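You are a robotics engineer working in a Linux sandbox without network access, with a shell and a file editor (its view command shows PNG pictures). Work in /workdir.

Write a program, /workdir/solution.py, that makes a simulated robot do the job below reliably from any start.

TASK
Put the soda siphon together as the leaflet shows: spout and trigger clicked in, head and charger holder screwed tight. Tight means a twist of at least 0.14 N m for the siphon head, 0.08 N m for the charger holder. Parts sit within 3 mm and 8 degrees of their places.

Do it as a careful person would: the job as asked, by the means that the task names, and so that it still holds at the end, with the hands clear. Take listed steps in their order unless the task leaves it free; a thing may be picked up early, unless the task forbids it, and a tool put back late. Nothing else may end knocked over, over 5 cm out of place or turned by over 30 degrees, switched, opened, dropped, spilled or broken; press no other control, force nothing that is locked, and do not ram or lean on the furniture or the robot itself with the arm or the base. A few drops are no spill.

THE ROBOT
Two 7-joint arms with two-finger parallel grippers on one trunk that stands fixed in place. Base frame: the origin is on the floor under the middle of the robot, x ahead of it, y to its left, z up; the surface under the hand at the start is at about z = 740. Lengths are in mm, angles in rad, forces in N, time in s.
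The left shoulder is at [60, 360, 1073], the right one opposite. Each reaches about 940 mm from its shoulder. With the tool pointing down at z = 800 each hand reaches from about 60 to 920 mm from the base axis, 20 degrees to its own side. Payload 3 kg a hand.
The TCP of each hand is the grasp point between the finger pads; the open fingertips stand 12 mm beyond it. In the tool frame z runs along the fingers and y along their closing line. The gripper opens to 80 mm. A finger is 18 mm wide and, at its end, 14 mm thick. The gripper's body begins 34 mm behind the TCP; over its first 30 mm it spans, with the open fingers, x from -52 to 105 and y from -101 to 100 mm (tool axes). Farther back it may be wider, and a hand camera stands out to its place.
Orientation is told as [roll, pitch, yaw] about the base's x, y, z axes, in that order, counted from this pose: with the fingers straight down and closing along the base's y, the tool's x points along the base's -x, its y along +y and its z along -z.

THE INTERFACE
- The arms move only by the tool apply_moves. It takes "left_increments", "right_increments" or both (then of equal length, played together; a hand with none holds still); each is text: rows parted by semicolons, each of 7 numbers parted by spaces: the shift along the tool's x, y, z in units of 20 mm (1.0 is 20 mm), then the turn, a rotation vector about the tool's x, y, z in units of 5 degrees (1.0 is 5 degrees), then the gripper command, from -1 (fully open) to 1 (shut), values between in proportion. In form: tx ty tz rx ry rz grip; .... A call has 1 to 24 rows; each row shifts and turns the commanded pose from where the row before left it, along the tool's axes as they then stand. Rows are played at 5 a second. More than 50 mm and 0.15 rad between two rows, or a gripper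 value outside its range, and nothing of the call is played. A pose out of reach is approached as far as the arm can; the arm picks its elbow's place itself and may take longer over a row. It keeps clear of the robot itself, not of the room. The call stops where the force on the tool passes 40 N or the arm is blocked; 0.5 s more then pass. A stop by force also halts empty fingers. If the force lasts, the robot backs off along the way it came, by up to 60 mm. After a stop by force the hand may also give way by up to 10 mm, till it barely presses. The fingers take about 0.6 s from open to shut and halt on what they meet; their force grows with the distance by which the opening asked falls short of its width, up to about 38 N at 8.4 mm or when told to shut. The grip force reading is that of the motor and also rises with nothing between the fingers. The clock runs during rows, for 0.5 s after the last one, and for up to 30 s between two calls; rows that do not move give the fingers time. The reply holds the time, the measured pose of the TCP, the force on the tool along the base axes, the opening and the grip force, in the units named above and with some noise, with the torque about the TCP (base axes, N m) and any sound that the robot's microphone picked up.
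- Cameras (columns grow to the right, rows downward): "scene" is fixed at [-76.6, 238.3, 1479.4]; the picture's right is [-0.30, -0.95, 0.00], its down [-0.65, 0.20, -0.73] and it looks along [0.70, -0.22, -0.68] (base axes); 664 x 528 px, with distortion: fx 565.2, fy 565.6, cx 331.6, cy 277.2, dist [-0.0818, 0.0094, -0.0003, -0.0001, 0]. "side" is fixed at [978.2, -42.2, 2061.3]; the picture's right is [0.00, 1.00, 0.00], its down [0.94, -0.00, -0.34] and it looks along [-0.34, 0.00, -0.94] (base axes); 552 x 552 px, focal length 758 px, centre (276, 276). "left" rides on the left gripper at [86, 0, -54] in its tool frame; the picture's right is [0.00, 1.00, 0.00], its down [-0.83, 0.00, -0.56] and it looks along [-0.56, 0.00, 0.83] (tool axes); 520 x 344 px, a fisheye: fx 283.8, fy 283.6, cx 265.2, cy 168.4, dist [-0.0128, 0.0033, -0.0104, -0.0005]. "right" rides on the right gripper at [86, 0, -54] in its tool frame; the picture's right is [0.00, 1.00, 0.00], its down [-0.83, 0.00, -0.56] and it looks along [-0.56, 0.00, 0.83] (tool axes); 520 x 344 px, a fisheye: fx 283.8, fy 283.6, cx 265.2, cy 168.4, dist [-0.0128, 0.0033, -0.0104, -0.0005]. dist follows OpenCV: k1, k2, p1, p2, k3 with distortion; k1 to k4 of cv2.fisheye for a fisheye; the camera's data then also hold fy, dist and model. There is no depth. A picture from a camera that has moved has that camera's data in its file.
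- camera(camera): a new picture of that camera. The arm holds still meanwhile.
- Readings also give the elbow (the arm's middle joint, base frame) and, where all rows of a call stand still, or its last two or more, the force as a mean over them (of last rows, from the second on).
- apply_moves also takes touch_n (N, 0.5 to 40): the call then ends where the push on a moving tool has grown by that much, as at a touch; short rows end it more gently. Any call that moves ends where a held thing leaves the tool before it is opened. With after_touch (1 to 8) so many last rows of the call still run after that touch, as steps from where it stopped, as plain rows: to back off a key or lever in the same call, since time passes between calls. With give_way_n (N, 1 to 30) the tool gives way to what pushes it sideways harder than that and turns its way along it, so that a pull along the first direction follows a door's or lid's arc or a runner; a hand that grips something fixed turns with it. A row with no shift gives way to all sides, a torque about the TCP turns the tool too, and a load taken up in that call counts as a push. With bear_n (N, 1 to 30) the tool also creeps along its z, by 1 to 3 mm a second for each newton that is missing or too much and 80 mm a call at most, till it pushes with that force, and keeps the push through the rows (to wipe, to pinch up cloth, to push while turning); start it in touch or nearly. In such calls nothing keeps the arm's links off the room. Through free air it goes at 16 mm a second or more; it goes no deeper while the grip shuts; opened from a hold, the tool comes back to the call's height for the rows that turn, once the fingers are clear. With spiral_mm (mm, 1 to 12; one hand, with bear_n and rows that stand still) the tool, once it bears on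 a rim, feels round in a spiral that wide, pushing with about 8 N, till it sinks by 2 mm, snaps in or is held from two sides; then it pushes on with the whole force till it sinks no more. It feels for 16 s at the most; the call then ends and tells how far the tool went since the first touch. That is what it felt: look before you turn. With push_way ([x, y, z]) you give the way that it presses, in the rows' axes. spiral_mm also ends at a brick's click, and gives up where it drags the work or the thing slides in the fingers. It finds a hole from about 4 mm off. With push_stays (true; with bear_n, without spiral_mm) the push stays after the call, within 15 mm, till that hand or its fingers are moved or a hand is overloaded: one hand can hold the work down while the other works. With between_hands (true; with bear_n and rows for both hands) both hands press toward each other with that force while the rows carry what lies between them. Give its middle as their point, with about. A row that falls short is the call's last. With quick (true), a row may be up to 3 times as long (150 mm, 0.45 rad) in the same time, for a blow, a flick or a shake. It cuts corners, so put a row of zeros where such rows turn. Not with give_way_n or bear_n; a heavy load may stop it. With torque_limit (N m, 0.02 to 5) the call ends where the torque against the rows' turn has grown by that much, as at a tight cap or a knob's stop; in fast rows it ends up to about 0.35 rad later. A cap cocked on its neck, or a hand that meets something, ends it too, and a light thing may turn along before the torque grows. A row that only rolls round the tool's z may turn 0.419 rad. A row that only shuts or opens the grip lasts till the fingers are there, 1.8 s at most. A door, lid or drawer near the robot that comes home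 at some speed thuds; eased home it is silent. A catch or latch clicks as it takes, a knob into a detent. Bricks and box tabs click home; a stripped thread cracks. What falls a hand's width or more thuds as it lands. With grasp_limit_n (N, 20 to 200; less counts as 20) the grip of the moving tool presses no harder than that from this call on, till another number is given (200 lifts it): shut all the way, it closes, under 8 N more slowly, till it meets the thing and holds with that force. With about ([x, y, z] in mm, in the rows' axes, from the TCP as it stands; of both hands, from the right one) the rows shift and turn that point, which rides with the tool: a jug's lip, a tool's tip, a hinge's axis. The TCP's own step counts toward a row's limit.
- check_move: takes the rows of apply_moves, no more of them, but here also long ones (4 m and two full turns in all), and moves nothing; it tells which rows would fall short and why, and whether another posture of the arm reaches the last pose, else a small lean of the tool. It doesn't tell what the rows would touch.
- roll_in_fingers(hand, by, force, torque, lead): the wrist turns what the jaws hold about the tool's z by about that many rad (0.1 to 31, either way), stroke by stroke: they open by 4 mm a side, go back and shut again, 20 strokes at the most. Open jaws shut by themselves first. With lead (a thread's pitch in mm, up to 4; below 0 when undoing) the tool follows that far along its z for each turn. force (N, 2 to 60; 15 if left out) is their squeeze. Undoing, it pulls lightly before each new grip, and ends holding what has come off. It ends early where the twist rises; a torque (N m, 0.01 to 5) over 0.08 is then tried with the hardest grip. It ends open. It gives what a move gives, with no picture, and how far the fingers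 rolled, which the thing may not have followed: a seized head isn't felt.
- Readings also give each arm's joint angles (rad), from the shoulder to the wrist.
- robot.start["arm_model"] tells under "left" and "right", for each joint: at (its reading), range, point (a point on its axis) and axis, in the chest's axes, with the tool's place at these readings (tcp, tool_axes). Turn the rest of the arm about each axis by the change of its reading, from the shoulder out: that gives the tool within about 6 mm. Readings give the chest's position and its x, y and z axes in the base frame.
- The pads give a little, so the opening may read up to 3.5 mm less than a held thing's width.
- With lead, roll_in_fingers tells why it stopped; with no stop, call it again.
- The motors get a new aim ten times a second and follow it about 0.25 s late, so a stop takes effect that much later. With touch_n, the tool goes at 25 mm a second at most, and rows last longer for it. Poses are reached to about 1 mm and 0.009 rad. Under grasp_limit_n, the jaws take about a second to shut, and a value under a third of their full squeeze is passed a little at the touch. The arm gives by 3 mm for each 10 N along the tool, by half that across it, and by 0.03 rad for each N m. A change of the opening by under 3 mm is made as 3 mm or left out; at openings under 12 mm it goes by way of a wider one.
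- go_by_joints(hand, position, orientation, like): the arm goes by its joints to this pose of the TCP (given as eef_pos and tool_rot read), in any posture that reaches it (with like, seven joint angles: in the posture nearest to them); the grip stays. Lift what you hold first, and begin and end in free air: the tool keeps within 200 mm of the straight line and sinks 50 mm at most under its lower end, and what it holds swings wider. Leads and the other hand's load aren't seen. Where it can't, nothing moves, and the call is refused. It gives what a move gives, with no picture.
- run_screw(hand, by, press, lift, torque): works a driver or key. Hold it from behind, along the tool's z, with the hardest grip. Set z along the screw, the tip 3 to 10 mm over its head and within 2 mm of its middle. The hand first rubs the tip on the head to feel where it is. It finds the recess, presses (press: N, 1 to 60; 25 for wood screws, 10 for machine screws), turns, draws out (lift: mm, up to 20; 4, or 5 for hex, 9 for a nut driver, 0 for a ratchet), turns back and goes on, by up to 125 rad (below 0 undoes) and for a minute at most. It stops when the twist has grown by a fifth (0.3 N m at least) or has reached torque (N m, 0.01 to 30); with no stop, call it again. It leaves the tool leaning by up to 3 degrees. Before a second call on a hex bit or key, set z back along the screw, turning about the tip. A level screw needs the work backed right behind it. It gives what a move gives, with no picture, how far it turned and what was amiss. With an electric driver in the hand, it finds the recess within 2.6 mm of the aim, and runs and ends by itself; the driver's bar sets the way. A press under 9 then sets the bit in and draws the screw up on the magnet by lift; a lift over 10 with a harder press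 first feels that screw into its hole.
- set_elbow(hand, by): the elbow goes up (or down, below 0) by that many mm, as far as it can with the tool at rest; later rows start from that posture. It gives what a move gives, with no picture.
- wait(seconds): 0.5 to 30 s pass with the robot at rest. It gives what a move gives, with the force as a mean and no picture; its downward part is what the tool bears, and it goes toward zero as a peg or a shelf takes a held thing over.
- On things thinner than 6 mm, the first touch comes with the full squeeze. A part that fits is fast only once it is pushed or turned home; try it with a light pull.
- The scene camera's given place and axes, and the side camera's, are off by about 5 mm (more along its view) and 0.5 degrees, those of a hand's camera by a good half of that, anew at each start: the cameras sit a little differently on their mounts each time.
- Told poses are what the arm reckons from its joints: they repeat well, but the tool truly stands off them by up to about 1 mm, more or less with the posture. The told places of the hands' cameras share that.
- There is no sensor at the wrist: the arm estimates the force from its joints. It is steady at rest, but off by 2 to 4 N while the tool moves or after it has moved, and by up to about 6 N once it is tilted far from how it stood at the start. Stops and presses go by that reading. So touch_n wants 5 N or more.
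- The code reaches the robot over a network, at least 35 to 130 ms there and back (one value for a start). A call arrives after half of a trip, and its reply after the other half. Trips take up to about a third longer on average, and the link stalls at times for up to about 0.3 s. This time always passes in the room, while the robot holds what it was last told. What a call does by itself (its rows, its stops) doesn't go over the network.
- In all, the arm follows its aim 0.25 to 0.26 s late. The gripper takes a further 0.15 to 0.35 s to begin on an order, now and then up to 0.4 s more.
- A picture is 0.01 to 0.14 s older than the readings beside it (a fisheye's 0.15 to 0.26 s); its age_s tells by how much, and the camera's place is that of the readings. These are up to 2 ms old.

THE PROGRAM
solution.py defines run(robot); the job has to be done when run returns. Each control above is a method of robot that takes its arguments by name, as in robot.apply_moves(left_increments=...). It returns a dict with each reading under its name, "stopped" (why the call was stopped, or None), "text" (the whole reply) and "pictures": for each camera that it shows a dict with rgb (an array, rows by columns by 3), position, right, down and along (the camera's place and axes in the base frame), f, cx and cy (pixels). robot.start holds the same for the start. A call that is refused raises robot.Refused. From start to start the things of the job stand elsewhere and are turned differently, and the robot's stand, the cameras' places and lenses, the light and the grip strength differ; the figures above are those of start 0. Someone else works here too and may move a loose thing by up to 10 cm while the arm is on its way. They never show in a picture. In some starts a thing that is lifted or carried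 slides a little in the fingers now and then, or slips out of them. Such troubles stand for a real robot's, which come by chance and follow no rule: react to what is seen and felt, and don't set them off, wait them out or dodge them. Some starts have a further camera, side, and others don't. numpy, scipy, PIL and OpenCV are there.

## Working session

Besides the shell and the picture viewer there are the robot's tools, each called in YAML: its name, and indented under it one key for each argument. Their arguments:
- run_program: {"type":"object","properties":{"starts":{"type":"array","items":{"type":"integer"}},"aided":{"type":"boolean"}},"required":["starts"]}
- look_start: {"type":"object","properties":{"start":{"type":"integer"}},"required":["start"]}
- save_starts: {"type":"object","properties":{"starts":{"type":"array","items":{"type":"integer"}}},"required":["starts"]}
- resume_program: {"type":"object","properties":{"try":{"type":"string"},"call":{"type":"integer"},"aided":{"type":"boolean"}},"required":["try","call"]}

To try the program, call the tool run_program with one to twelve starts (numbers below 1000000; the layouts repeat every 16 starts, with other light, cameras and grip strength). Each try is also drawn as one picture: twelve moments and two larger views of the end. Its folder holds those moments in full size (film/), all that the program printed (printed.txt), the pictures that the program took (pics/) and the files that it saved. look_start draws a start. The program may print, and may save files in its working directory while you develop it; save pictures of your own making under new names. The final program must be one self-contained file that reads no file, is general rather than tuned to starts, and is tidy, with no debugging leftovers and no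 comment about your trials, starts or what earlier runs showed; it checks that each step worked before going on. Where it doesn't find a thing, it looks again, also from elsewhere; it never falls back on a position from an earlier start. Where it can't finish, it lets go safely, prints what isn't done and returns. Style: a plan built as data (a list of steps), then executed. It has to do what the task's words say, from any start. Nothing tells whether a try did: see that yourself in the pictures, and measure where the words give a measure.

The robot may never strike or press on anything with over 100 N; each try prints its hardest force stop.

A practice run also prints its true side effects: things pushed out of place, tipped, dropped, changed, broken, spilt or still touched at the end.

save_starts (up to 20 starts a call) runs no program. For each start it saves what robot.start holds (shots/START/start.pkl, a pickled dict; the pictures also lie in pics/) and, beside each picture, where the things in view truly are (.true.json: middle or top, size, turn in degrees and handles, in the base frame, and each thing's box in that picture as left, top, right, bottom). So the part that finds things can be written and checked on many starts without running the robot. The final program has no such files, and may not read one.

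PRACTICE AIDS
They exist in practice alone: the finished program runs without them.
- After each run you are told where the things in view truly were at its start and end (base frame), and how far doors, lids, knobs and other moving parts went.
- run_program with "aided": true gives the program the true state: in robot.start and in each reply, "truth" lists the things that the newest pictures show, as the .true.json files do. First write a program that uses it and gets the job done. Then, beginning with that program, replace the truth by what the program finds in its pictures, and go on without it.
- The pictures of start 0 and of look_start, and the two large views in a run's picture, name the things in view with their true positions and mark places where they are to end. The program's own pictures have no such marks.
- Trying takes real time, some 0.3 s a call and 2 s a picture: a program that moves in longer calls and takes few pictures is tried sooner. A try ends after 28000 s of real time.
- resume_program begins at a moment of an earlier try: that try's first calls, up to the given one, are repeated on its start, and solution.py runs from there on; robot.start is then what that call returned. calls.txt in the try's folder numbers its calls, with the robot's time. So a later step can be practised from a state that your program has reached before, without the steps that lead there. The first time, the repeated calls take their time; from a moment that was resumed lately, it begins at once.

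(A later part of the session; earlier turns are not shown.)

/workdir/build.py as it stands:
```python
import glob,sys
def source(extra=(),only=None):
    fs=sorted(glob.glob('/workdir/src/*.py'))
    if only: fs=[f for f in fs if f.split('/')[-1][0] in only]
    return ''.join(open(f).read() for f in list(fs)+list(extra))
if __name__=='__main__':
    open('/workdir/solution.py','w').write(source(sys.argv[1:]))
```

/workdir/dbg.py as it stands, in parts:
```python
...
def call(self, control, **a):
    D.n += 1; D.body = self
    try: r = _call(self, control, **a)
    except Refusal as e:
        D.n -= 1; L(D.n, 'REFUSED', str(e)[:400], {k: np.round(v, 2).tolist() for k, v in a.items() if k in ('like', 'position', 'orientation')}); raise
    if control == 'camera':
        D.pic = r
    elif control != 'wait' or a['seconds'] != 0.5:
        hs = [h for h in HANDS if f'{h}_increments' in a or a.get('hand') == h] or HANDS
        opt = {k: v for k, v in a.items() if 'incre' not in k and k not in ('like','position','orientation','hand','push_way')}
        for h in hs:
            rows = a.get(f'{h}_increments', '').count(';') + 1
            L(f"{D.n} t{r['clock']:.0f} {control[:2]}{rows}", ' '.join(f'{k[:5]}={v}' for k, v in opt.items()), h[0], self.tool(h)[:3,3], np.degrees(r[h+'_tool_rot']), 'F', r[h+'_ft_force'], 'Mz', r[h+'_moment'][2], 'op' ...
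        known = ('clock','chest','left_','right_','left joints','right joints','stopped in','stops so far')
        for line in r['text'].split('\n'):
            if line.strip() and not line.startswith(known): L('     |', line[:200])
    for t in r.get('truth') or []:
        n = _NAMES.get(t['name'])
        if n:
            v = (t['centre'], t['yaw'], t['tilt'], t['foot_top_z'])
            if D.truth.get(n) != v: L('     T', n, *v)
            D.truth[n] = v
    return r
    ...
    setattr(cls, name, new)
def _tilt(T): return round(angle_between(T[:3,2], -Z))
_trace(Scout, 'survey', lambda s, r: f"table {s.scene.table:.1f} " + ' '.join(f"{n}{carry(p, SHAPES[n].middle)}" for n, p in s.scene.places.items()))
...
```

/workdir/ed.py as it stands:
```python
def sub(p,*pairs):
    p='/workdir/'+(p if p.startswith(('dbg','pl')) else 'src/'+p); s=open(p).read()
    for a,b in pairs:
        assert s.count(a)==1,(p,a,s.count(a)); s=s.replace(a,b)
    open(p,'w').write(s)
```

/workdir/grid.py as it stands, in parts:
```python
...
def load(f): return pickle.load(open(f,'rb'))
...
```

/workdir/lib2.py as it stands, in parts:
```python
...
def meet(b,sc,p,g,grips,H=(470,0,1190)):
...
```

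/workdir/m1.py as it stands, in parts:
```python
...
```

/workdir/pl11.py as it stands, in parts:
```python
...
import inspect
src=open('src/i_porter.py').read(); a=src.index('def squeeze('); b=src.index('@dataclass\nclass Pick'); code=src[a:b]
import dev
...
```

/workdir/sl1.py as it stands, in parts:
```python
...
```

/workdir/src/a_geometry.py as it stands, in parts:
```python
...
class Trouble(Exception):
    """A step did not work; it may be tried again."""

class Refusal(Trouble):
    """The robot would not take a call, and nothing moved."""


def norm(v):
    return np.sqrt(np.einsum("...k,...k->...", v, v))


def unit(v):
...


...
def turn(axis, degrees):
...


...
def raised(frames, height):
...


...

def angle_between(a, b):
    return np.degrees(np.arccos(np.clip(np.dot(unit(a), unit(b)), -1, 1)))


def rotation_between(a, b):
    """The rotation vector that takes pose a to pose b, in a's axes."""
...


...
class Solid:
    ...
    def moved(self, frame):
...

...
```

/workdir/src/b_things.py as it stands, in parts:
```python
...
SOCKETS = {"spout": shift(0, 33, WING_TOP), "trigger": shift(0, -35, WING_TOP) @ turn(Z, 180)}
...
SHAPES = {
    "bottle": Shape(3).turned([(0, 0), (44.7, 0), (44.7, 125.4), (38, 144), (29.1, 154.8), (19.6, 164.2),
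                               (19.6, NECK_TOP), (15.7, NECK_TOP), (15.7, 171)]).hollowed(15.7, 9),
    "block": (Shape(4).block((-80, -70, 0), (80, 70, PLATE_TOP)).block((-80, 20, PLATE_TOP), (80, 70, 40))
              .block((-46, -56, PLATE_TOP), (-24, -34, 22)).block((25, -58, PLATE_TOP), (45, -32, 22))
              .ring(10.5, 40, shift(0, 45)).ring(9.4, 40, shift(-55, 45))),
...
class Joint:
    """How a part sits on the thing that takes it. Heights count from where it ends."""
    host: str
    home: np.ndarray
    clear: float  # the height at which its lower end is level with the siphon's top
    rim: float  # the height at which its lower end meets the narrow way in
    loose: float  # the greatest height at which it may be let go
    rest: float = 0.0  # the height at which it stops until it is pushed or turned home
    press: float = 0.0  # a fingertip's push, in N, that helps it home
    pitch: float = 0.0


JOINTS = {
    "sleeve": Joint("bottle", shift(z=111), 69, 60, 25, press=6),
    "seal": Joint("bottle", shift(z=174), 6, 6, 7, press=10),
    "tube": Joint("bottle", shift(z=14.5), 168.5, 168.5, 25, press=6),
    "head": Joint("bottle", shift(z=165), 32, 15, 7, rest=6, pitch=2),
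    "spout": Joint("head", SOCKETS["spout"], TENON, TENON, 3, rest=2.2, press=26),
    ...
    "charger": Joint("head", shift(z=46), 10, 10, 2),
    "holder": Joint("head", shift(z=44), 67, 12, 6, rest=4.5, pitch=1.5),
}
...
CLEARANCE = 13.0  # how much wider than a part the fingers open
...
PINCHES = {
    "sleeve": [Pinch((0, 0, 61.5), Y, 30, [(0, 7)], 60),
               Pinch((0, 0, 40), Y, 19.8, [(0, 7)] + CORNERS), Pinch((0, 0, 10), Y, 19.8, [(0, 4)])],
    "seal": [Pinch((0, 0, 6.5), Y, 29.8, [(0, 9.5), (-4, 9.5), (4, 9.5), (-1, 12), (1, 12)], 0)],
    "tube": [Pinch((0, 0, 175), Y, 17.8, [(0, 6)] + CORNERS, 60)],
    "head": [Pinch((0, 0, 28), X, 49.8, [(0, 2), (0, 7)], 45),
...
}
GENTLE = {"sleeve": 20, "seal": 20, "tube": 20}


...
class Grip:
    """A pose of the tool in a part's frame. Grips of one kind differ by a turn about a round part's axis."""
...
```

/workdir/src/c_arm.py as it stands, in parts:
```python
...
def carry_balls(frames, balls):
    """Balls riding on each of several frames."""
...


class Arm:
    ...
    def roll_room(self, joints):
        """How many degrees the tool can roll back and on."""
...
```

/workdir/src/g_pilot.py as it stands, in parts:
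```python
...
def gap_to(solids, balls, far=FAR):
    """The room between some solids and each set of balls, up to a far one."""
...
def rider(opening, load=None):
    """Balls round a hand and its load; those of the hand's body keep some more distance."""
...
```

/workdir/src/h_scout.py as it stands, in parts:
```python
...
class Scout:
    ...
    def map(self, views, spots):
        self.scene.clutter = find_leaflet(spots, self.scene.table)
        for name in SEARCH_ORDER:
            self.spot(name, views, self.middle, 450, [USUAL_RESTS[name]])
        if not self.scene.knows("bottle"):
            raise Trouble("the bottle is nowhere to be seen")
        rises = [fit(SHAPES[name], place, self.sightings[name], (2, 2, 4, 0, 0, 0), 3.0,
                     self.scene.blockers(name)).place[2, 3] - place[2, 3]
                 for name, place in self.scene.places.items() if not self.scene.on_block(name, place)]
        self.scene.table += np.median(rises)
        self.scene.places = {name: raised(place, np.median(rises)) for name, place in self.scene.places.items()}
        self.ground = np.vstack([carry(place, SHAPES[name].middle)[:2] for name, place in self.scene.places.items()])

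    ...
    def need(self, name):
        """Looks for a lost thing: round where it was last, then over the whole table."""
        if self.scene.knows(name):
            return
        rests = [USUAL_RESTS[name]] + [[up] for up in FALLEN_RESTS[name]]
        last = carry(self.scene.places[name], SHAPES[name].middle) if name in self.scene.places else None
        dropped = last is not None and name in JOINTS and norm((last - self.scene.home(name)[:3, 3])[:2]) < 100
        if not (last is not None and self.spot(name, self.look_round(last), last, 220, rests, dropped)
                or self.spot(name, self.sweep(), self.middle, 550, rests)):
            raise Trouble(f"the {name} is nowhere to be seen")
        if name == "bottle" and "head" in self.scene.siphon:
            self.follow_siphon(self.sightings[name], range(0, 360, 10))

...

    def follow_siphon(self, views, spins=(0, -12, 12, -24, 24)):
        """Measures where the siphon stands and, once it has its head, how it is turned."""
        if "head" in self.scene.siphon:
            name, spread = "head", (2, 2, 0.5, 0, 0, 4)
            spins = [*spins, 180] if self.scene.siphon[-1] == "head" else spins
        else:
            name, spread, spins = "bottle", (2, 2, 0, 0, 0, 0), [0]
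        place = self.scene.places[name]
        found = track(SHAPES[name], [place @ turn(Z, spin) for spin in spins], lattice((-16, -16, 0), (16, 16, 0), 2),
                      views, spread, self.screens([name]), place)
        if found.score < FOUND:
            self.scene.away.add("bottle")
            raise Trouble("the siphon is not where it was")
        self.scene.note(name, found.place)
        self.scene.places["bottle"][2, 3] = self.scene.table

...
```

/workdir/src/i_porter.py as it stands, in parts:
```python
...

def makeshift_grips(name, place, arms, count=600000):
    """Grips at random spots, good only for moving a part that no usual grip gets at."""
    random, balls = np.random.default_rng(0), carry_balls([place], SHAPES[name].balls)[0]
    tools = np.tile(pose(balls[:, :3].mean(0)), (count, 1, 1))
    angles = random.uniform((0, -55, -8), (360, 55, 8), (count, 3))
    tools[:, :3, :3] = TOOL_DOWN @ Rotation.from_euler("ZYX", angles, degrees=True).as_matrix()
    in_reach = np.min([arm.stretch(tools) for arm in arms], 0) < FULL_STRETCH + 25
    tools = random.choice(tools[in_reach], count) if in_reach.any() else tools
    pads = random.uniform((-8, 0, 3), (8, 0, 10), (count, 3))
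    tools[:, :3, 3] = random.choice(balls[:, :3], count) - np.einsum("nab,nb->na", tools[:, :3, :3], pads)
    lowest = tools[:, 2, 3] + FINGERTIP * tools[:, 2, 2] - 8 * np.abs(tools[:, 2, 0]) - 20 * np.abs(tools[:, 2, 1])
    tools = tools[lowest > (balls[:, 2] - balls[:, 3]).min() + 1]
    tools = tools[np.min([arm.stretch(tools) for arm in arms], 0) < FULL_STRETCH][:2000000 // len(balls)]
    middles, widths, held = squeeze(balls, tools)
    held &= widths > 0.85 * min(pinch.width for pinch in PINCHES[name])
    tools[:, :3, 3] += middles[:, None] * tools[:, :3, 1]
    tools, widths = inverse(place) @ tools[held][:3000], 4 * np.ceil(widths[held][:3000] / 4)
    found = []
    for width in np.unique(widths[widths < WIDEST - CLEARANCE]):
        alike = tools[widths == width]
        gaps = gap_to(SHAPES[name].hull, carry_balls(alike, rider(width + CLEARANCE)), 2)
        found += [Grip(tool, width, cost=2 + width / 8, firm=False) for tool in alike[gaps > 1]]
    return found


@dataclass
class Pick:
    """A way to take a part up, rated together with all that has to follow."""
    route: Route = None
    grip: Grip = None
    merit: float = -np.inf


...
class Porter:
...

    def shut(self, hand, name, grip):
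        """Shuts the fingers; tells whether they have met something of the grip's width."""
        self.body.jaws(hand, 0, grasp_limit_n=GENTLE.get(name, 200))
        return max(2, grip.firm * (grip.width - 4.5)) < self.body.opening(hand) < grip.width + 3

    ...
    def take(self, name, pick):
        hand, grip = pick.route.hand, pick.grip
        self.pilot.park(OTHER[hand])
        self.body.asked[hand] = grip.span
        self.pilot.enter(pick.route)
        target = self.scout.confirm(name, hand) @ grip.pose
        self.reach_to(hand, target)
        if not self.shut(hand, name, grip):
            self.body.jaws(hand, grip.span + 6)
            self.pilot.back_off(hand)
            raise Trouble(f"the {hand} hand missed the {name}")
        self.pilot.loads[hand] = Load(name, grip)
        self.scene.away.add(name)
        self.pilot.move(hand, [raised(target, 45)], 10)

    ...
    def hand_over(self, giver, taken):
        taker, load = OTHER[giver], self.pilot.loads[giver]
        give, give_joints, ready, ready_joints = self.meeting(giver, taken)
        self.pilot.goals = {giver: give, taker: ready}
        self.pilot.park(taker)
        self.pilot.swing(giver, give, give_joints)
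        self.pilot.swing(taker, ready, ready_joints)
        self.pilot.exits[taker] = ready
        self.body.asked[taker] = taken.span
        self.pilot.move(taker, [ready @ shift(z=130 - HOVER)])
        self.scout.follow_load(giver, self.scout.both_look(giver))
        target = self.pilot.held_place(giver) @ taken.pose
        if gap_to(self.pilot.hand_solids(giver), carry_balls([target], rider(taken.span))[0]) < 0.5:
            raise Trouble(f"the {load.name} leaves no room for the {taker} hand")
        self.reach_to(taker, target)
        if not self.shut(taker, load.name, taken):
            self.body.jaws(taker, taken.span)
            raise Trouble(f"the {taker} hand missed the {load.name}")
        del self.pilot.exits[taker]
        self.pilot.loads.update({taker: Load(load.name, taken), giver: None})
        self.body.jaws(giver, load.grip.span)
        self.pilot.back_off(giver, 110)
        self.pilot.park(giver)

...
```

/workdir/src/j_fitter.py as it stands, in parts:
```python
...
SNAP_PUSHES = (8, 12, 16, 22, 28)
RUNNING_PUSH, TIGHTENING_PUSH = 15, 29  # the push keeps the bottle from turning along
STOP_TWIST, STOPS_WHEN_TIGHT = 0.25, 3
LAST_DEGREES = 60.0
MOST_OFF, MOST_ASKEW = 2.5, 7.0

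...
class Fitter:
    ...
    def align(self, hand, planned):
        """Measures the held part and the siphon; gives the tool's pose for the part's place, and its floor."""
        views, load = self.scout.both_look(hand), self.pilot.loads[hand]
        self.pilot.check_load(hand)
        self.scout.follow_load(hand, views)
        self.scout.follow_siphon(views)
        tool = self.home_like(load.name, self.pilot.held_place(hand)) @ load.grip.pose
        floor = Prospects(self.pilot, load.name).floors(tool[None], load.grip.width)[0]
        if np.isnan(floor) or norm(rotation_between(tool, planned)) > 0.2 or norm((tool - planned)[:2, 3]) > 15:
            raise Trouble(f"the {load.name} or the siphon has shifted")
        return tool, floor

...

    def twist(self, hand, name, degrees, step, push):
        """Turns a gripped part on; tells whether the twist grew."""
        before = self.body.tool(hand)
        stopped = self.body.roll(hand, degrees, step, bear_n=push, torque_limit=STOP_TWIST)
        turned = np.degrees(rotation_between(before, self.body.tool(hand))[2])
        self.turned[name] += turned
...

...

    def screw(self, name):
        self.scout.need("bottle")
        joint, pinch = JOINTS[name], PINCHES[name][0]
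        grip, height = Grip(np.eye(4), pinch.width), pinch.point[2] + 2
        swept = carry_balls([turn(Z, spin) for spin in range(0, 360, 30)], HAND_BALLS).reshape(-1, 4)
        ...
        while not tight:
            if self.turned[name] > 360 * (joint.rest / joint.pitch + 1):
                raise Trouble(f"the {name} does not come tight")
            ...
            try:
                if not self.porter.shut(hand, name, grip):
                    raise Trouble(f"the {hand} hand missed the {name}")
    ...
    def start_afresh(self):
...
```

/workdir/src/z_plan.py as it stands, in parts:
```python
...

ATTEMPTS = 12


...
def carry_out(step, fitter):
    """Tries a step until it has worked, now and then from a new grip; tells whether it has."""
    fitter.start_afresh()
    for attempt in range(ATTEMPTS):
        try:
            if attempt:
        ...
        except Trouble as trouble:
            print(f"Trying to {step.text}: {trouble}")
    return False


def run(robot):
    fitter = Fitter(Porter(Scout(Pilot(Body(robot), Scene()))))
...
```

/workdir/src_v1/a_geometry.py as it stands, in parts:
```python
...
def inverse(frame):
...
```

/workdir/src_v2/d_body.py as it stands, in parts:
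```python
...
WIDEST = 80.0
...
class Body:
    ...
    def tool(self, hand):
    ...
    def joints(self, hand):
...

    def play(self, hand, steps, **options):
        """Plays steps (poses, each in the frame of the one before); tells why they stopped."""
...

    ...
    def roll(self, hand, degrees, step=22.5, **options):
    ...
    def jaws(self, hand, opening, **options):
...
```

```bash
cd /workdir && cp -r src src_021 && cat > e30.py <<'E'
from ed import sub
sub('a_geometry.py',
 ('''class Refusal(Trouble):
    """The robot would not take a call, and nothing moved."""
''','''class Refusal(Trouble):
    """The robot would not take a call, and nothing moved."""


class Missing(Trouble):
    """A search of the whole table did not turn a thing up."""
'''),
 ('''def angle_between(a, b):
    return np.degrees(np.arccos(np.clip(np.dot(unit(a), unit(b)), -1, 1)))


''',''))
sub('dbg.py', ('''def _tilt(T):''','''def angle_between(a, b): return np.degrees(np.arccos(np.clip(np.dot(unit(a), unit(b)), -1, 1)))
def _tilt(T):'''),
 ("'op', r[h+'_opening'],", "'op', r[h+'_opening'], 'ff', r[h+'_finger_force'],"))
sub('b_things.py',
 ('''    pitch: float = 0.0
''','''    pitch: float = 0.0
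    tight: float = 0.0  # the least twist, in N m, of a screwed part
'''),
 ('rest=6, pitch=2)','rest=6, pitch=2, tight=0.14)'),
 ('rest=4.5, pitch=1.5)','rest=4.5, pitch=1.5, tight=0.08)'),
 ('''GENTLE = {"sleeve": 20, "seal": 20, "tube": 20}
''','''GENTLE, HARDEST = 20, 200  # limits of the squeeze, in N
'''))
sub('d_body.py',
 ('''    def play(self, hand''','''    def twist(self, hand):
        return self.readings[f"{hand}_moment"][2]

    def play(self, hand'''))
sub('h_scout.py',
 ('raise Trouble("the bottle is nowhere to be seen")','raise Missing("the bottle is nowhere to be seen")'),
 ('raise Trouble(f"the {name} is nowhere to be seen")','raise Missing(f"the {name} is nowhere to be seen")'),
 ('def follow_siphon(self, views, spins=(0, -12, 12, -24, 24)):','def follow_siphon(self, views, most_turn=28):'),
 ('''            spins = [*spins, 180] if self.scene.siphon[-1] == "head" else spins
''','''            spins = sorted(range(-most_turn, most_turn + 1, 4), key=abs) + [180] * (self.scene.siphon[-1] == "head")
'''),
 ('self.follow_siphon(self.sightings[name], range(0, 360, 10))','self.follow_siphon(self.sightings[name], 180)'))
sub('i_porter.py',
 ('''def makeshift_grips(name, place, arms, count=600000):
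    """Grips at random spots, good only for moving a part that no usual grip gets at."""
    random, balls = np.random.default_rng(0), carry_balls([place], SHAPES[name].balls)[0]
    tools''','''def random_holds(balls, arms, random, count=50000):
    """Poses within reach in which the fingers would hold some balls, and the widths that they would meet."""
    tools'''),
 ('[:2000000 // len(balls)]','[:170000 // len(balls)]'),
 ('''    held &= widths > 0.85 * min(pinch.width for pinch in PINCHES[name])
    tools[:, :3, 3] += middles[:, None] * tools[:, :3, 1]
    tools, widths = inverse(place) @ tools[held][:3000], 4 * np.ceil(widths[held][:3000] / 4)
    found = []
    for width in np.unique(widths[widths < WIDEST - CLEARANCE]):
        alike = tools[widths == width]
        gaps = gap_to(SHAPES[name].hull, carry_balls(alike, rider(width + CLEARANCE)), 2)
        found += [Grip(tool, width, cost=2 + width / 8, firm=False) for tool in alike[gaps > 1]]
    return found
''','''    tools[:, :3, 3] += middles[:, None] * tools[:, :3, 1]
    return tools[held], widths[held]


def makeshift_grips(name, place, arms):
    """Grips at random spots, good only for moving a part that no usual grip gets at."""
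    random, balls, found = np.random.default_rng(0), carry_balls([place], SHAPES[name].balls)[0], []
    for _ in range(12):
        tools, widths = random_holds(balls, arms, random)
        thick = np.flatnonzero(widths > 0.85 * min(pinch.width for pinch in PINCHES[name]))[:250]
        tools, widths = inverse(place) @ tools[thick], 4 * np.ceil(widths[thick] / 4)
        for width in np.unique(widths[widths < WIDEST - CLEARANCE]):
            alike = tools[widths == width]
            gaps = gap_to(SHAPES[name].hull, carry_balls(alike, rider(width + CLEARANCE)), 2)
            found += [Grip(tool, width, cost=2 + width / 8, firm=False) for tool in alike[gaps > 1]]
    return found
'''),
 ('''    def shut(self, hand, name, grip):
        """Shuts the fingers; tells whether they have met something of the grip's width."""
        self.body.jaws(hand, 0, grasp_limit_n=GENTLE.get(name, 200))
''','''    def shut(self, hand, grip, hard):
        """Shuts the fingers; tells whether they have met something of the grip's width."""
        self.body.jaws(hand, 0, grasp_limit_n=HARDEST if hard else GENTLE)
'''),
 ('if not self.shut(hand, name, grip):','if not self.shut(hand, grip, name in SOCKETS):'),
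 ('if not self.shut(taker, load.name, taken):','if not self.shut(taker, taken, load.name in SOCKETS):'))
s=open('src/j_fitter.py').read()
a=s.index('    def twist(self'); b=s.index('    def screw(self')
s=s[:a]+'''    def to_go(self, name):
        """How many degrees of a part's thread should be left."""
        return 360 * JOINTS[name].rest / JOINTS[name].pitch - self.turned[name]

    def room(self, hand):
        return self.body.arms[hand].roll_room(self.body.joints(hand))[1] - 20

    def wind(self, hand, name, degrees, step, push):
        """Turns a gripped part on; the push keeps the bottle from turning along."""
        before = self.body.tool(hand)
        stopped = self.body.roll(hand, degrees, step, bear_n=push, torque_limit=MOST_TWIST)
        turned = np.degrees(rotation_between(before, self.body.tool(hand))[2])
        self.turned[name] += turned
        self.scene.places[name] = raised(self.scene.places[name] @ turn(Z, -turned), -JOINTS[name].pitch * turned / 360)
        if stopped and "torque" not in stopped:
            raise Trouble(f"the {hand} hand was stopped: {stopped}")

    def tighten(self, hand, name):
        """Turns a gripped part slowly under a firm push; tells whether the twist has risen and stayed high."""
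        idle, twists = [], []
        for push in TIGHTENING_PUSHES:
            self.push(hand, push)
            idle.append(self.body.twist(hand))
        while (room := self.room(hand)) > 6:
            self.wind(hand, name, np.clip(self.to_go(name) + 10, 6, room), 3, TIGHTENING_PUSHES[-1])
            twists.append(self.body.twist(hand) - np.mean(idle))
            if twists[-1] > MOST_TWIST or len(twists) > 3 and np.mean(twists[-3:]) > JOINTS[name].tight + TWIST_DOUBT:
                return True
        return False

    def stroke(self, hand, name):
        """Turns a gripped part as far as the wrist goes; tells whether it has come tight."""
        for _ in range(3):
            if (degrees := min(self.room(hand), self.to_go(name) - LAST_DEGREES, 165)) > 10:
                self.wind(hand, name, degrees, 22.5, RUNNING_PUSH)
        return self.room(hand) > 30 and self.tighten(hand, name)

'''+s[b:]
open('src/j_fitter.py','w').write(s)
sub('j_fitter.py',
 ('''RUNNING_PUSH, TIGHTENING_PUSH = 15, 29  # the push keeps the bottle from turning along
STOP_TWIST, STOPS_WHEN_TIGHT = 0.25, 3
LAST_DEGREES = 60.0
''','''RUNNING_PUSH, TIGHTENING_PUSHES = 15, (20, 26)
MOST_TWIST, TWIST_DOUBT = 0.8, 0.06
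LAST_DEGREES = 45.0
'''),
 ('''        joint, pinch = JOINTS[name], PINCHES[name][0]
''','''        pinch = PINCHES[name][0]
'''),
 ('if self.turned[name] > 360 * (joint.rest / joint.pitch + 1):','if self.to_go(name) < -360:'),
 ('if not self.porter.shut(hand, name, grip):','if not self.porter.shut(hand, grip, True):'),
 ('''        self.scout.follow_siphon(views)
        misfit = self.misfit(name, self.scout.measure''','''        self.scout.follow_siphon(views, 60)
        misfit = self.misfit(name, self.scout.measure'''))
sub('z_plan.py',
 ('ATTEMPTS = 12\n','ATTEMPTS, SEARCHES = 12, 3\n'),
 ('''    fitter.start_afresh()
    for''','''    fitter.start_afresh()
    searches = 0
    for'''),
 ('''            print(f"Trying to {step.text}: {trouble}")
''','''            print(f"Trying to {step.text}: {trouble}")
            searches += isinstance(trouble, Missing)
            if searches == SEARCHES:
                break
'''))
E
python3 e30.py && echo "def angle_between(a, b): return np.degrees(np.arccos(np.clip(np.dot(unit(a), unit(b)), -1, 1)))" >> rs.py && python3 m1.py; sed -n '/^def track/,/^def /p' src/*.py
```

```text
base 91
-24.147033135478974 1.6756987571716309 99
2905 1.6616735458374023 117
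-2.1470331354789733 11.398681402206421 167
686 362 162
{'bottle': array([ 429.06, -215.22,  830.09]), 'block': array([640.83,  12.38, 759.63]), 'tube': array([ 429.06, -215.22,  846.19]), 'head': array([ 430.34, -213.68,  933.09]), 'holder': array([378.41, -50.46, 754.7 ]), 'sleeve': array([ 429.06, -215.22,  883.19]), 'seal': array([ 429.06, -215.22,  919.19]), 'trigger': array([426.59,  40.08, 747.2 ]), 'spout': array([ 576.03, -110.04,  745.83]), 'charger': array([ 668.52, -106.9 ,  772.82])}
def track(shape, starts, shifts, views, spread, blockers, pivot=None):
    """Fits a shape where it was, at the first start, unless another start or a shift of it fits clearly better."""
    still = fit(shape, starts[0], views, spread, 4.0, blockers, pivot)
    moved = best_of(fit(shape, start, views, spread, 3.0, blockers, pivot)
                    for start in slide(shape, starts, views, shifts, 2.0, blockers)[:2])
    return moved if moved.score > still.score + 0.03 else still


def spins_unseen(name, place):
```

```bash
cd /workdir && cat > e31.py <<'E'
from ed import sub
sub('j_fitter.py',
 ('''        """Turns a gripped part on; the push keeps the bottle from turning along."""''','''        """Turns a gripped part on, with a push to keep the bottle from turning along; tells whether it has jammed."""'''),
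 ('''            raise Trouble(f"the {hand} hand was stopped: {stopped}")

    def tighten''','''            raise Trouble(f"the {hand} hand was stopped: {stopped}")
        return bool(stopped)

    def tighten'''),
 ('''            self.wind(hand, name, np.clip(self.to_go(name) + 10, 6, room), 3, TIGHTENING_PUSHES[-1])
''','''            jammed = self.wind(hand, name, np.clip(self.to_go(name) + 10, 6, room), 3, TIGHTENING_PUSHES[-1])
'''),
 ('if twists[-1] > MOST_TWIST or len(twists) > 3 and np.mean(twists[-3:]) > JOINTS[name].tight + TWIST_DOUBT:','if jammed or (len(twists) > 3 and np.mean(twists[-3:]) > JOINTS[name].tight + TWIST_DOUBT):'),
 ('''        for _ in range(3):
            if (degrees := min(self.room(hand), self.to_go(name) - LAST_DEGREES, 165)) > 10:
                self.wind(hand, name, degrees, 22.5, RUNNING_PUSH)
''','''        while (degrees := min(self.room(hand), self.to_go(name) - LAST_DEGREES, 165)) > 10:
            if self.wind(hand, name, degrees, 22.5, RUNNING_PUSH):
                return True
'''))
E
python3 e31.py && python3 build.py dbg.py && python3 undef.py solution.py
```

```text
undefined {'RESUME': 2343}
unused ['os']
attrs set()
long [498, 507, 552, 867, 1500, 1674, 1777, 1997, 2234, 2245, 2250, 2253, 2269, 2275, 2286, 2290, 2291, 2295, 2306, 2319, 2320, 2321, 2332, 2334]
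```

run_program:
  starts: [17,24,25,26,30,31]
  aided: true

```text
start 17: the program ran to its end; ended at 1433 s after 847 calls; force stops 0; side effects: none; picture: runs/023_start17/film.png
truly, at the start (base frame, mm): siphon bottle middle [406.0, -205.0, 830.0], turned -24.0 degrees; white filler sleeve middle [703.0, 20.0, 779.0], turned 53.0 degrees; orange seal middle [424.0, 54.0, 744.0], turned 110.0 degrees; dip tube middle [585.0, -32.0, 839.0], turned 179.0 degrees; soda charger middle [668.0, -107.0, 772.0], turned 144.0 degrees; siphon head middle [485.0, -29.0, 768.0], turned -128.0 degrees; steel spout middle [568.0, -143.0, 746.0], turned 67.0 degrees; red trigger middle [636.0, -176.0, 747.0], turned -139.0 degrees; charger holder middle [378.0, -51.0, 755.0], turned -68.0 degrees; leaflet middle [500.0, -541.0, 873.0], turned 0.0 degrees; leaflet middle [708.0, -328.0, 873.0], turned 179.0 degrees; drying block middle [640.0, 12.0, 760.0], turned 179.0 degrees
truly, at the end (base frame, mm): siphon bottle middle [412.0, -224.0, 830.0], turned -134.0 degrees; white filler sleeve middle [412.0, -224.0, 882.0], turned -28.0 degrees; orange seal middle [412.0, -224.0, 918.0], turned 109.0 degrees; dip tube middle [411.0, -224.0, 846.0], turned -127.0 degrees; soda charger middle [412.0, -224.0, 983.0], turned -122.0 degrees; siphon head middle [414.0, -223.0, 933.0], turned -80.0 degrees; steel spout middle [361.0, -233.0, 950.0], turned -80.0 degrees; red trigger middle [466.0, -214.0, 954.0], turned -79.0 degrees; charger holder middle [412.0, -224.0, 986.0], turned 176.0 degrees
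Trying to have the spout within easy reach: the spout slipped out of the left hand
Trying to screw the head tight: the right hand finds no place to watch from
Trying to screw the head tight: the right hand finds no place to watch from
Trying to click the trigger in: the trigger is not where it was
Trying to click the trigger in: the trigger slipped out of the left hand
Trying to stand the charger in the head: the charger slipped out of the left hand
The siphon is put together.
calls 847 clock 1433 cpu 309 views 142

start 24: the program ran to its end; ended at 1235 s after 697 calls; force stops 1, the hardest at 40 N; side effects: none; picture: runs/023_start24/film.png
truly, at the start (base frame, mm): siphon bottle middle [297.0, -63.0, 830.0], turned -91.0 degrees; white filler sleeve middle [796.0, -50.0, 771.0], turned 89.0 degrees; orange seal middle [482.0, -32.0, 744.0], turned 90.0 degrees; dip tube middle [579.0, -81.0, 839.0], turned 170.0 degrees; soda charger middle [840.0, 65.0, 772.0], turned -179.0 degrees; siphon head middle [405.0, 17.0, 768.0], turned 16.0 degrees; steel spout middle [791.0, 43.0, 746.0], turned -95.0 degrees; red trigger middle [638.0, -165.0, 747.0], turned 109.0 degrees; charger holder middle [465.0, -136.0, 755.0], turned 74.0 degrees; leaflet middle [697.0, -308.0, 873.0], turned 178.0 degrees; leaflet middle [500.0, -541.0, 873.0], turned 0.0 degrees; drying block middle [641.0, -45.0, 760.0], turned 170.0 degrees
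truly, at the end (base frame, mm): siphon bottle middle [293.0, -78.0, 830.0], turned -138.0 degrees; white filler sleeve middle [292.0, -78.0, 882.0], turned -107.0 degrees; orange seal middle [293.0, -78.0, 918.0], turned -45.0 degrees; dip tube middle [293.0, -78.0, 846.0], turned -112.0 degrees; soda charger middle [292.0, -78.0, 983.0], turned -122.0 degrees; siphon head middle [294.0, -79.0, 933.0], turned -152.0 degrees; steel spout middle [267.0, -32.0, 950.0], turned -149.0 degrees; red trigger middle [318.0, -125.0, 954.0], turned -152.0 degrees; charger holder middle [293.0, -78.0, 986.0], turned 148.0 degrees
Trying to click the spout in: no hand can get at the spout
Trying to stand the charger in the head: the charger slipped out of the left hand
Trying to set the holder over the charger: the holder slipped out of the left hand
The siphon is put together.
calls 696 clock 1235 cpu 242 views 123

start 25: the program ran to its end; ended at 1124 s after 647 calls; force stops 0; side effects: none; picture: runs/023_start25/film.png
truly, at the start (base frame, mm): siphon bottle middle [337.0, -31.0, 830.0], turned -38.0 degrees; white filler sleeve middle [618.0, 88.0, 779.0], turned -66.0 degrees; orange seal middle [492.0, -50.0, 744.0], turned -157.0 degrees; dip tube middle [654.0, -1.0, 839.0], turned -168.0 degrees; soda charger middle [707.0, -65.0, 772.0], turned 27.0 degrees; siphon head middle [498.0, 22.0, 768.0], turned 104.0 degrees; steel spout middle [517.0, 97.0, 746.0], turned 133.0 degrees; red trigger middle [728.0, 70.0, 755.0], turned 34.0 degrees; charger holder middle [337.0, 106.0, 755.0], turned 176.0 degrees; leaflet middle [667.0, -262.0, 873.0], turned -175.0 degrees; leaflet middle [500.0, -491.0, 873.0], turned 0.0 degrees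; drying block middle [698.0, 54.0, 760.0], turned -168.0 degrees
truly, at the end (base frame, mm): siphon bottle middle [338.0, -42.0, 830.0], turned -107.0 degrees; white filler sleeve middle [337.0, -42.0, 882.0], turned -61.0 degrees; orange seal middle [337.0, -42.0, 918.0], turned 91.0 degrees; dip tube middle [336.0, -43.0, 846.0], turned -148.0 degrees; soda charger middle [338.0, -42.0, 983.0], turned 2.0 degrees; siphon head middle [337.0, -44.0, 933.0], turned 156.0 degrees; steel spout middle [358.0, 6.0, 950.0], turned 158.0 degrees; red trigger middle [316.0, -91.0, 954.0], turned 158.0 degrees; charger holder middle [338.0, -42.0, 986.0], turned -55.0 degrees
The siphon is put together.
calls 647 clock 1124 cpu 193 views 104

start 26: the program ran to its end; ended at 1249 s after 748 calls; force stops 0; side effects: none; picture: runs/023_start26/film.png
truly, at the start (base frame, mm): siphon bottle middle [504.0, -292.0, 830.0], turned -30.0 degrees; white filler sleeve middle [585.0, -95.0, 771.0], turned 15.0 degrees; orange seal middle [651.0, -256.0, 744.0], turned 24.0 degrees; dip tube middle [759.0, -133.0, 839.0], turned 160.0 degrees; soda charger middle [820.0, -233.0, 772.0], turned 83.0 degrees; siphon head middle [466.0, -133.0, 768.0], turned -179.0 degrees; steel spout middle [691.0, -166.0, 746.0], turned 30.0 degrees; red trigger middle [791.0, -81.0, 755.0], turned -20.0 degrees; charger holder middle [558.0, -172.0, 755.0], turned 91.0 degrees; leaflet middle [600.0, -641.0, 873.0], turned 0.0 degrees; leaflet middle [810.0, -399.0, 873.0], turned 180.0 degrees
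truly, at the end (base frame, mm): siphon bottle middle [510.0, -286.0, 830.0], turned -97.0 degrees; white filler sleeve middle [510.0, -286.0, 882.0], turned -53.0 degrees; orange seal middle [510.0, -285.0, 918.0], turned 1.0 degrees; dip tube middle [511.0, -285.0, 846.0], turned -41.0 degrees; soda charger middle [510.0, -286.0, 983.0], turned -74.0 degrees; siphon head middle [511.0, -285.0, 933.0], turned -37.0 degrees; steel spout middle [479.0, -328.0, 950.0], turned -36.0 degrees; red trigger middle [543.0, -243.0, 954.0], turned -38.0 degrees; charger holder middle [510.0, -286.0, 986.0], turned -42.0 degrees
Trying to set the head on the neck: the siphon is not where it was
Trying to click the spout in: the right hand missed the spout
Trying to click the spout in: the spout is not where it was
Trying to click the spout in: the spout slipped out of the left hand
The siphon is put together.
calls 748 clock 1249 cpu 230 views 132

start 30: the program ran to its end; ended at 964 s after 603 calls; force stops 0; side effects: none; picture: runs/023_start30/film.png
truly, at the start (base frame, mm): siphon bottle middle [510.0, 324.0, 830.0], turned 22.0 degrees; white filler sleeve middle [445.0, 192.0, 771.0], turned 163.0 degrees; orange seal middle [648.0, 405.0, 744.0], turned -3.0 degrees; dip tube middle [567.0, 462.0, 839.0], turned -138.0 degrees; soda charger middle [695.0, 436.0, 772.0], turned 109.0 degrees; siphon head middle [437.0, 434.0, 768.0], turned -56.0 degrees; steel spout middle [668.0, 637.0, 746.0], turned 64.0 degrees; red trigger middle [515.0, 512.0, 755.0], turned -117.0 degrees; charger holder middle [271.0, 253.0, 755.0], turned 139.0 degrees; drying block middle [578.0, 533.0, 760.0], turned -138.0 degrees
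truly, at the end (base frame, mm): siphon bottle middle [515.0, 316.0, 830.0], turned -16.0 degrees; white filler sleeve middle [516.0, 316.0, 882.0], turned -70.0 degrees; orange seal middle [516.0, 316.0, 918.0], turned -40.0 degrees; dip tube middle [516.0, 315.0, 846.0], turned 103.0 degrees; soda charger middle [515.0, 317.0, 983.0], turned -139.0 degrees; siphon head middle [517.0, 317.0, 933.0], turned -69.0 degrees; steel spout middle [467.0, 298.0, 950.0], turned -70.0 degrees; red trigger middle [566.0, 336.0, 954.0], turned -68.0 degrees; charger holder middle [515.0, 316.0, 986.0], turned -52.0 degrees
Trying to click the trigger in: go_by_joints was refused: it found no way there; nothing moved
The siphon is put together.
calls 599 clock 964 cpu 153 views 98

start 31: the program ran to its end; ended at 1258 s after 710 calls; force stops 0; side effects: sf lever on the floor; picture: runs/023_start31/film.png
truly, at the start (base frame, mm): siphon bottle middle [458.0, -22.0, 830.0], turned 49.0 degrees; white filler sleeve middle [850.0, -98.0, 771.0], turned -56.0 degrees; orange seal middle [634.0, -96.0, 744.0], turned 41.0 degrees; dip tube middle [725.0, -4.0, 839.0], turned -179.0 degrees; soda charger middle [713.0, -115.0, 772.0], turned -24.0 degrees; siphon head middle [331.0, 32.0, 768.0], turned 168.0 degrees; steel spout middle [610.0, 119.0, 746.0], turned 23.0 degrees; red trigger middle [637.0, 22.0, 747.0], turned 131.0 degrees; charger holder middle [511.0, 103.0, 755.0], turned -63.0 degrees; leaflet middle [741.0, -264.0, 873.0], turned -176.0 degrees; leaflet middle [550.0, -491.0, 873.0], turned 0.0 degrees
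truly, at the end (base frame, mm): siphon bottle middle [460.0, -26.0, 830.0], turned 21.0 degrees; white filler sleeve middle [460.0, -27.0, 882.0], turned -58.0 degrees; orange seal middle [460.0, -27.0, 918.0], turned -2.0 degrees; dip tube middle [461.0, -26.0, 846.0], turned -67.0 degrees; soda charger middle [713.0, -115.0, 772.0], turned -24.0 degrees; siphon head middle [459.0, -28.0, 933.0], turned 152.0 degrees; steel spout middle [485.0, 19.0, 950.0], turned 151.0 degrees; red trigger middle [697.0, 453.0, 7.0], turned 110.0 degrees; charger holder middle [511.0, 103.0, 755.0], turned -63.0 degrees
Trying to click the trigger in: the right hand missed the trigger
Trying to click the trigger in: the trigger is not where it was
Trying to click the trigger in: the trigger slipped out of the right hand
Trying to click the trigger in: the trigger is nowhere to be seen
Trying to click the trigger in: the trigger is nowhere to be seen
Trying to click the trigger in: the trigger is nowhere to be seen
Not done: click the trigger in; stand the charger in the head; set the holder over the charger; screw the holder tight
calls 710 clock 1258 cpu 290 views 154
```

```bash
cd /workdir; python3 tw.py 023_start17 023_start24 023_start25 023_start26 023_start30 023_start31; python3 sl1.py | grep 023; grep -n "====\|!!\|= plan_\|= any_pick" runs/023_start31/log.txt | tail -22 | cut -c1-170; grep -h "heard" runs/023*/log.txt | sort | uniq -c
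```

```text
023_start17 head +0 +0 +0 +0 +0 | holder +10 +0 +0
023_start24 head +0 +0 | holder +0 +1
023_start25 head +13 +0 +0 | holder +0 +0 +0
023_start26 head +1 +1 +1 | holder +1 +0
023_start30 head +0 +0 | holder +1 +1
023_start31 head +0 +0
023_start17 192 spout [ 300.7 -520.  1252.7] None None pout left tilt 5 merit -0.5 w28.4 firm True at [ 1.  -1.  
023_start17 563 trigger [ 300.  -520.1 1253. ] None None trigger left tilt 4 merit -1.3 -9.0 w11.6 final False firm
023_start17 647 charger [ 299.8 -520.3 1252.2] None None charger left tilt 0 merit 0.0 0.0 w17.8 final True firm Tr
023_start24 484 charger [ 300.6 -520.7 1252.5] None None charger left tilt 15 merit -1.6 -1.6 w17.8 final True firm
023_start24 566 holder [ 300.2 -520.  1253. ] None None holder left tilt 30 merit -9.1 -9.5 w29.6 final True firm 
023_start26 469 spout [ 299.8 -520.4 1252.8] None None spout left tilt 5 merit -1.8 -9.3 w7.6 final False firm Tr
023_start31 496 trigger [ 641.    89.9 1090.2] None None trigger right tilt 4 merit -3.5 -11.1 w11.6 final False fi
294:==== have the trigger within easy reach (after call 178)
295:==== have the charger within easy reach (after call 178)
296:==== have the holder within easy reach (after call 178)
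297:==== set the head on the neck (after call 178)
300:   = plan_pick head right tilt 45 merit -5.1 -5.1 w49.8 final True firm True cpu1
372:==== screw the head tight (after call 216)
635:==== click the spout in (after call 316)
638:   = plan_pick spout left tilt 5 merit -0.9 -8.4 w7.6 final False firm True cpu1
755:==== click the trigger in (after call 374)
759:   = any_pick trigger left tilt 15 merit -3.7 w28.9 firm True at [1.9 3.2 2.4] cpu21
760:   = plan_pick trigger left tilt 15 merit -3.7 -inf w28.9 final False firm True cpu21
779:   = plan_drop [638.9 107.7 757.2] z[-0.18, -0.18, -0.97] yaw-151.1 merit -10.1 cpu3
812:   = plan_pick trigger right tilt 4 merit -3.6 -11.2 w11.6 final False firm True cpu1
826:!! take the right hand missed the trigger
832:   = plan_pick trigger right tilt 4 merit -6.6 -14.2 w11.6 final False firm True cpu2
838:!! confirm the trigger is not where it was
861:   = any_pick trigger left tilt 15 merit -2.8 w28.9 firm True at [1.9 3.2 2.4] cpu19
862:   = plan_pick trigger left tilt 15 merit -2.8 -inf w28.9 final False firm True cpu19
878:   = plan_drop [644.1  89.9 757.2] z[-0.25, 0.06, -0.97] yaw148.9 merit -10.4 cpu4
910:   = plan_pick trigger right tilt 4 merit -3.5 -11.1 w11.6 final False firm True cpu1
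932:!! hand_over the trigger slipped out of the right hand
1098:==== take the hands clear (after call 709)
     11      | heard: snap
      5      | heard: thud
      1      | heard: thud, thud
```

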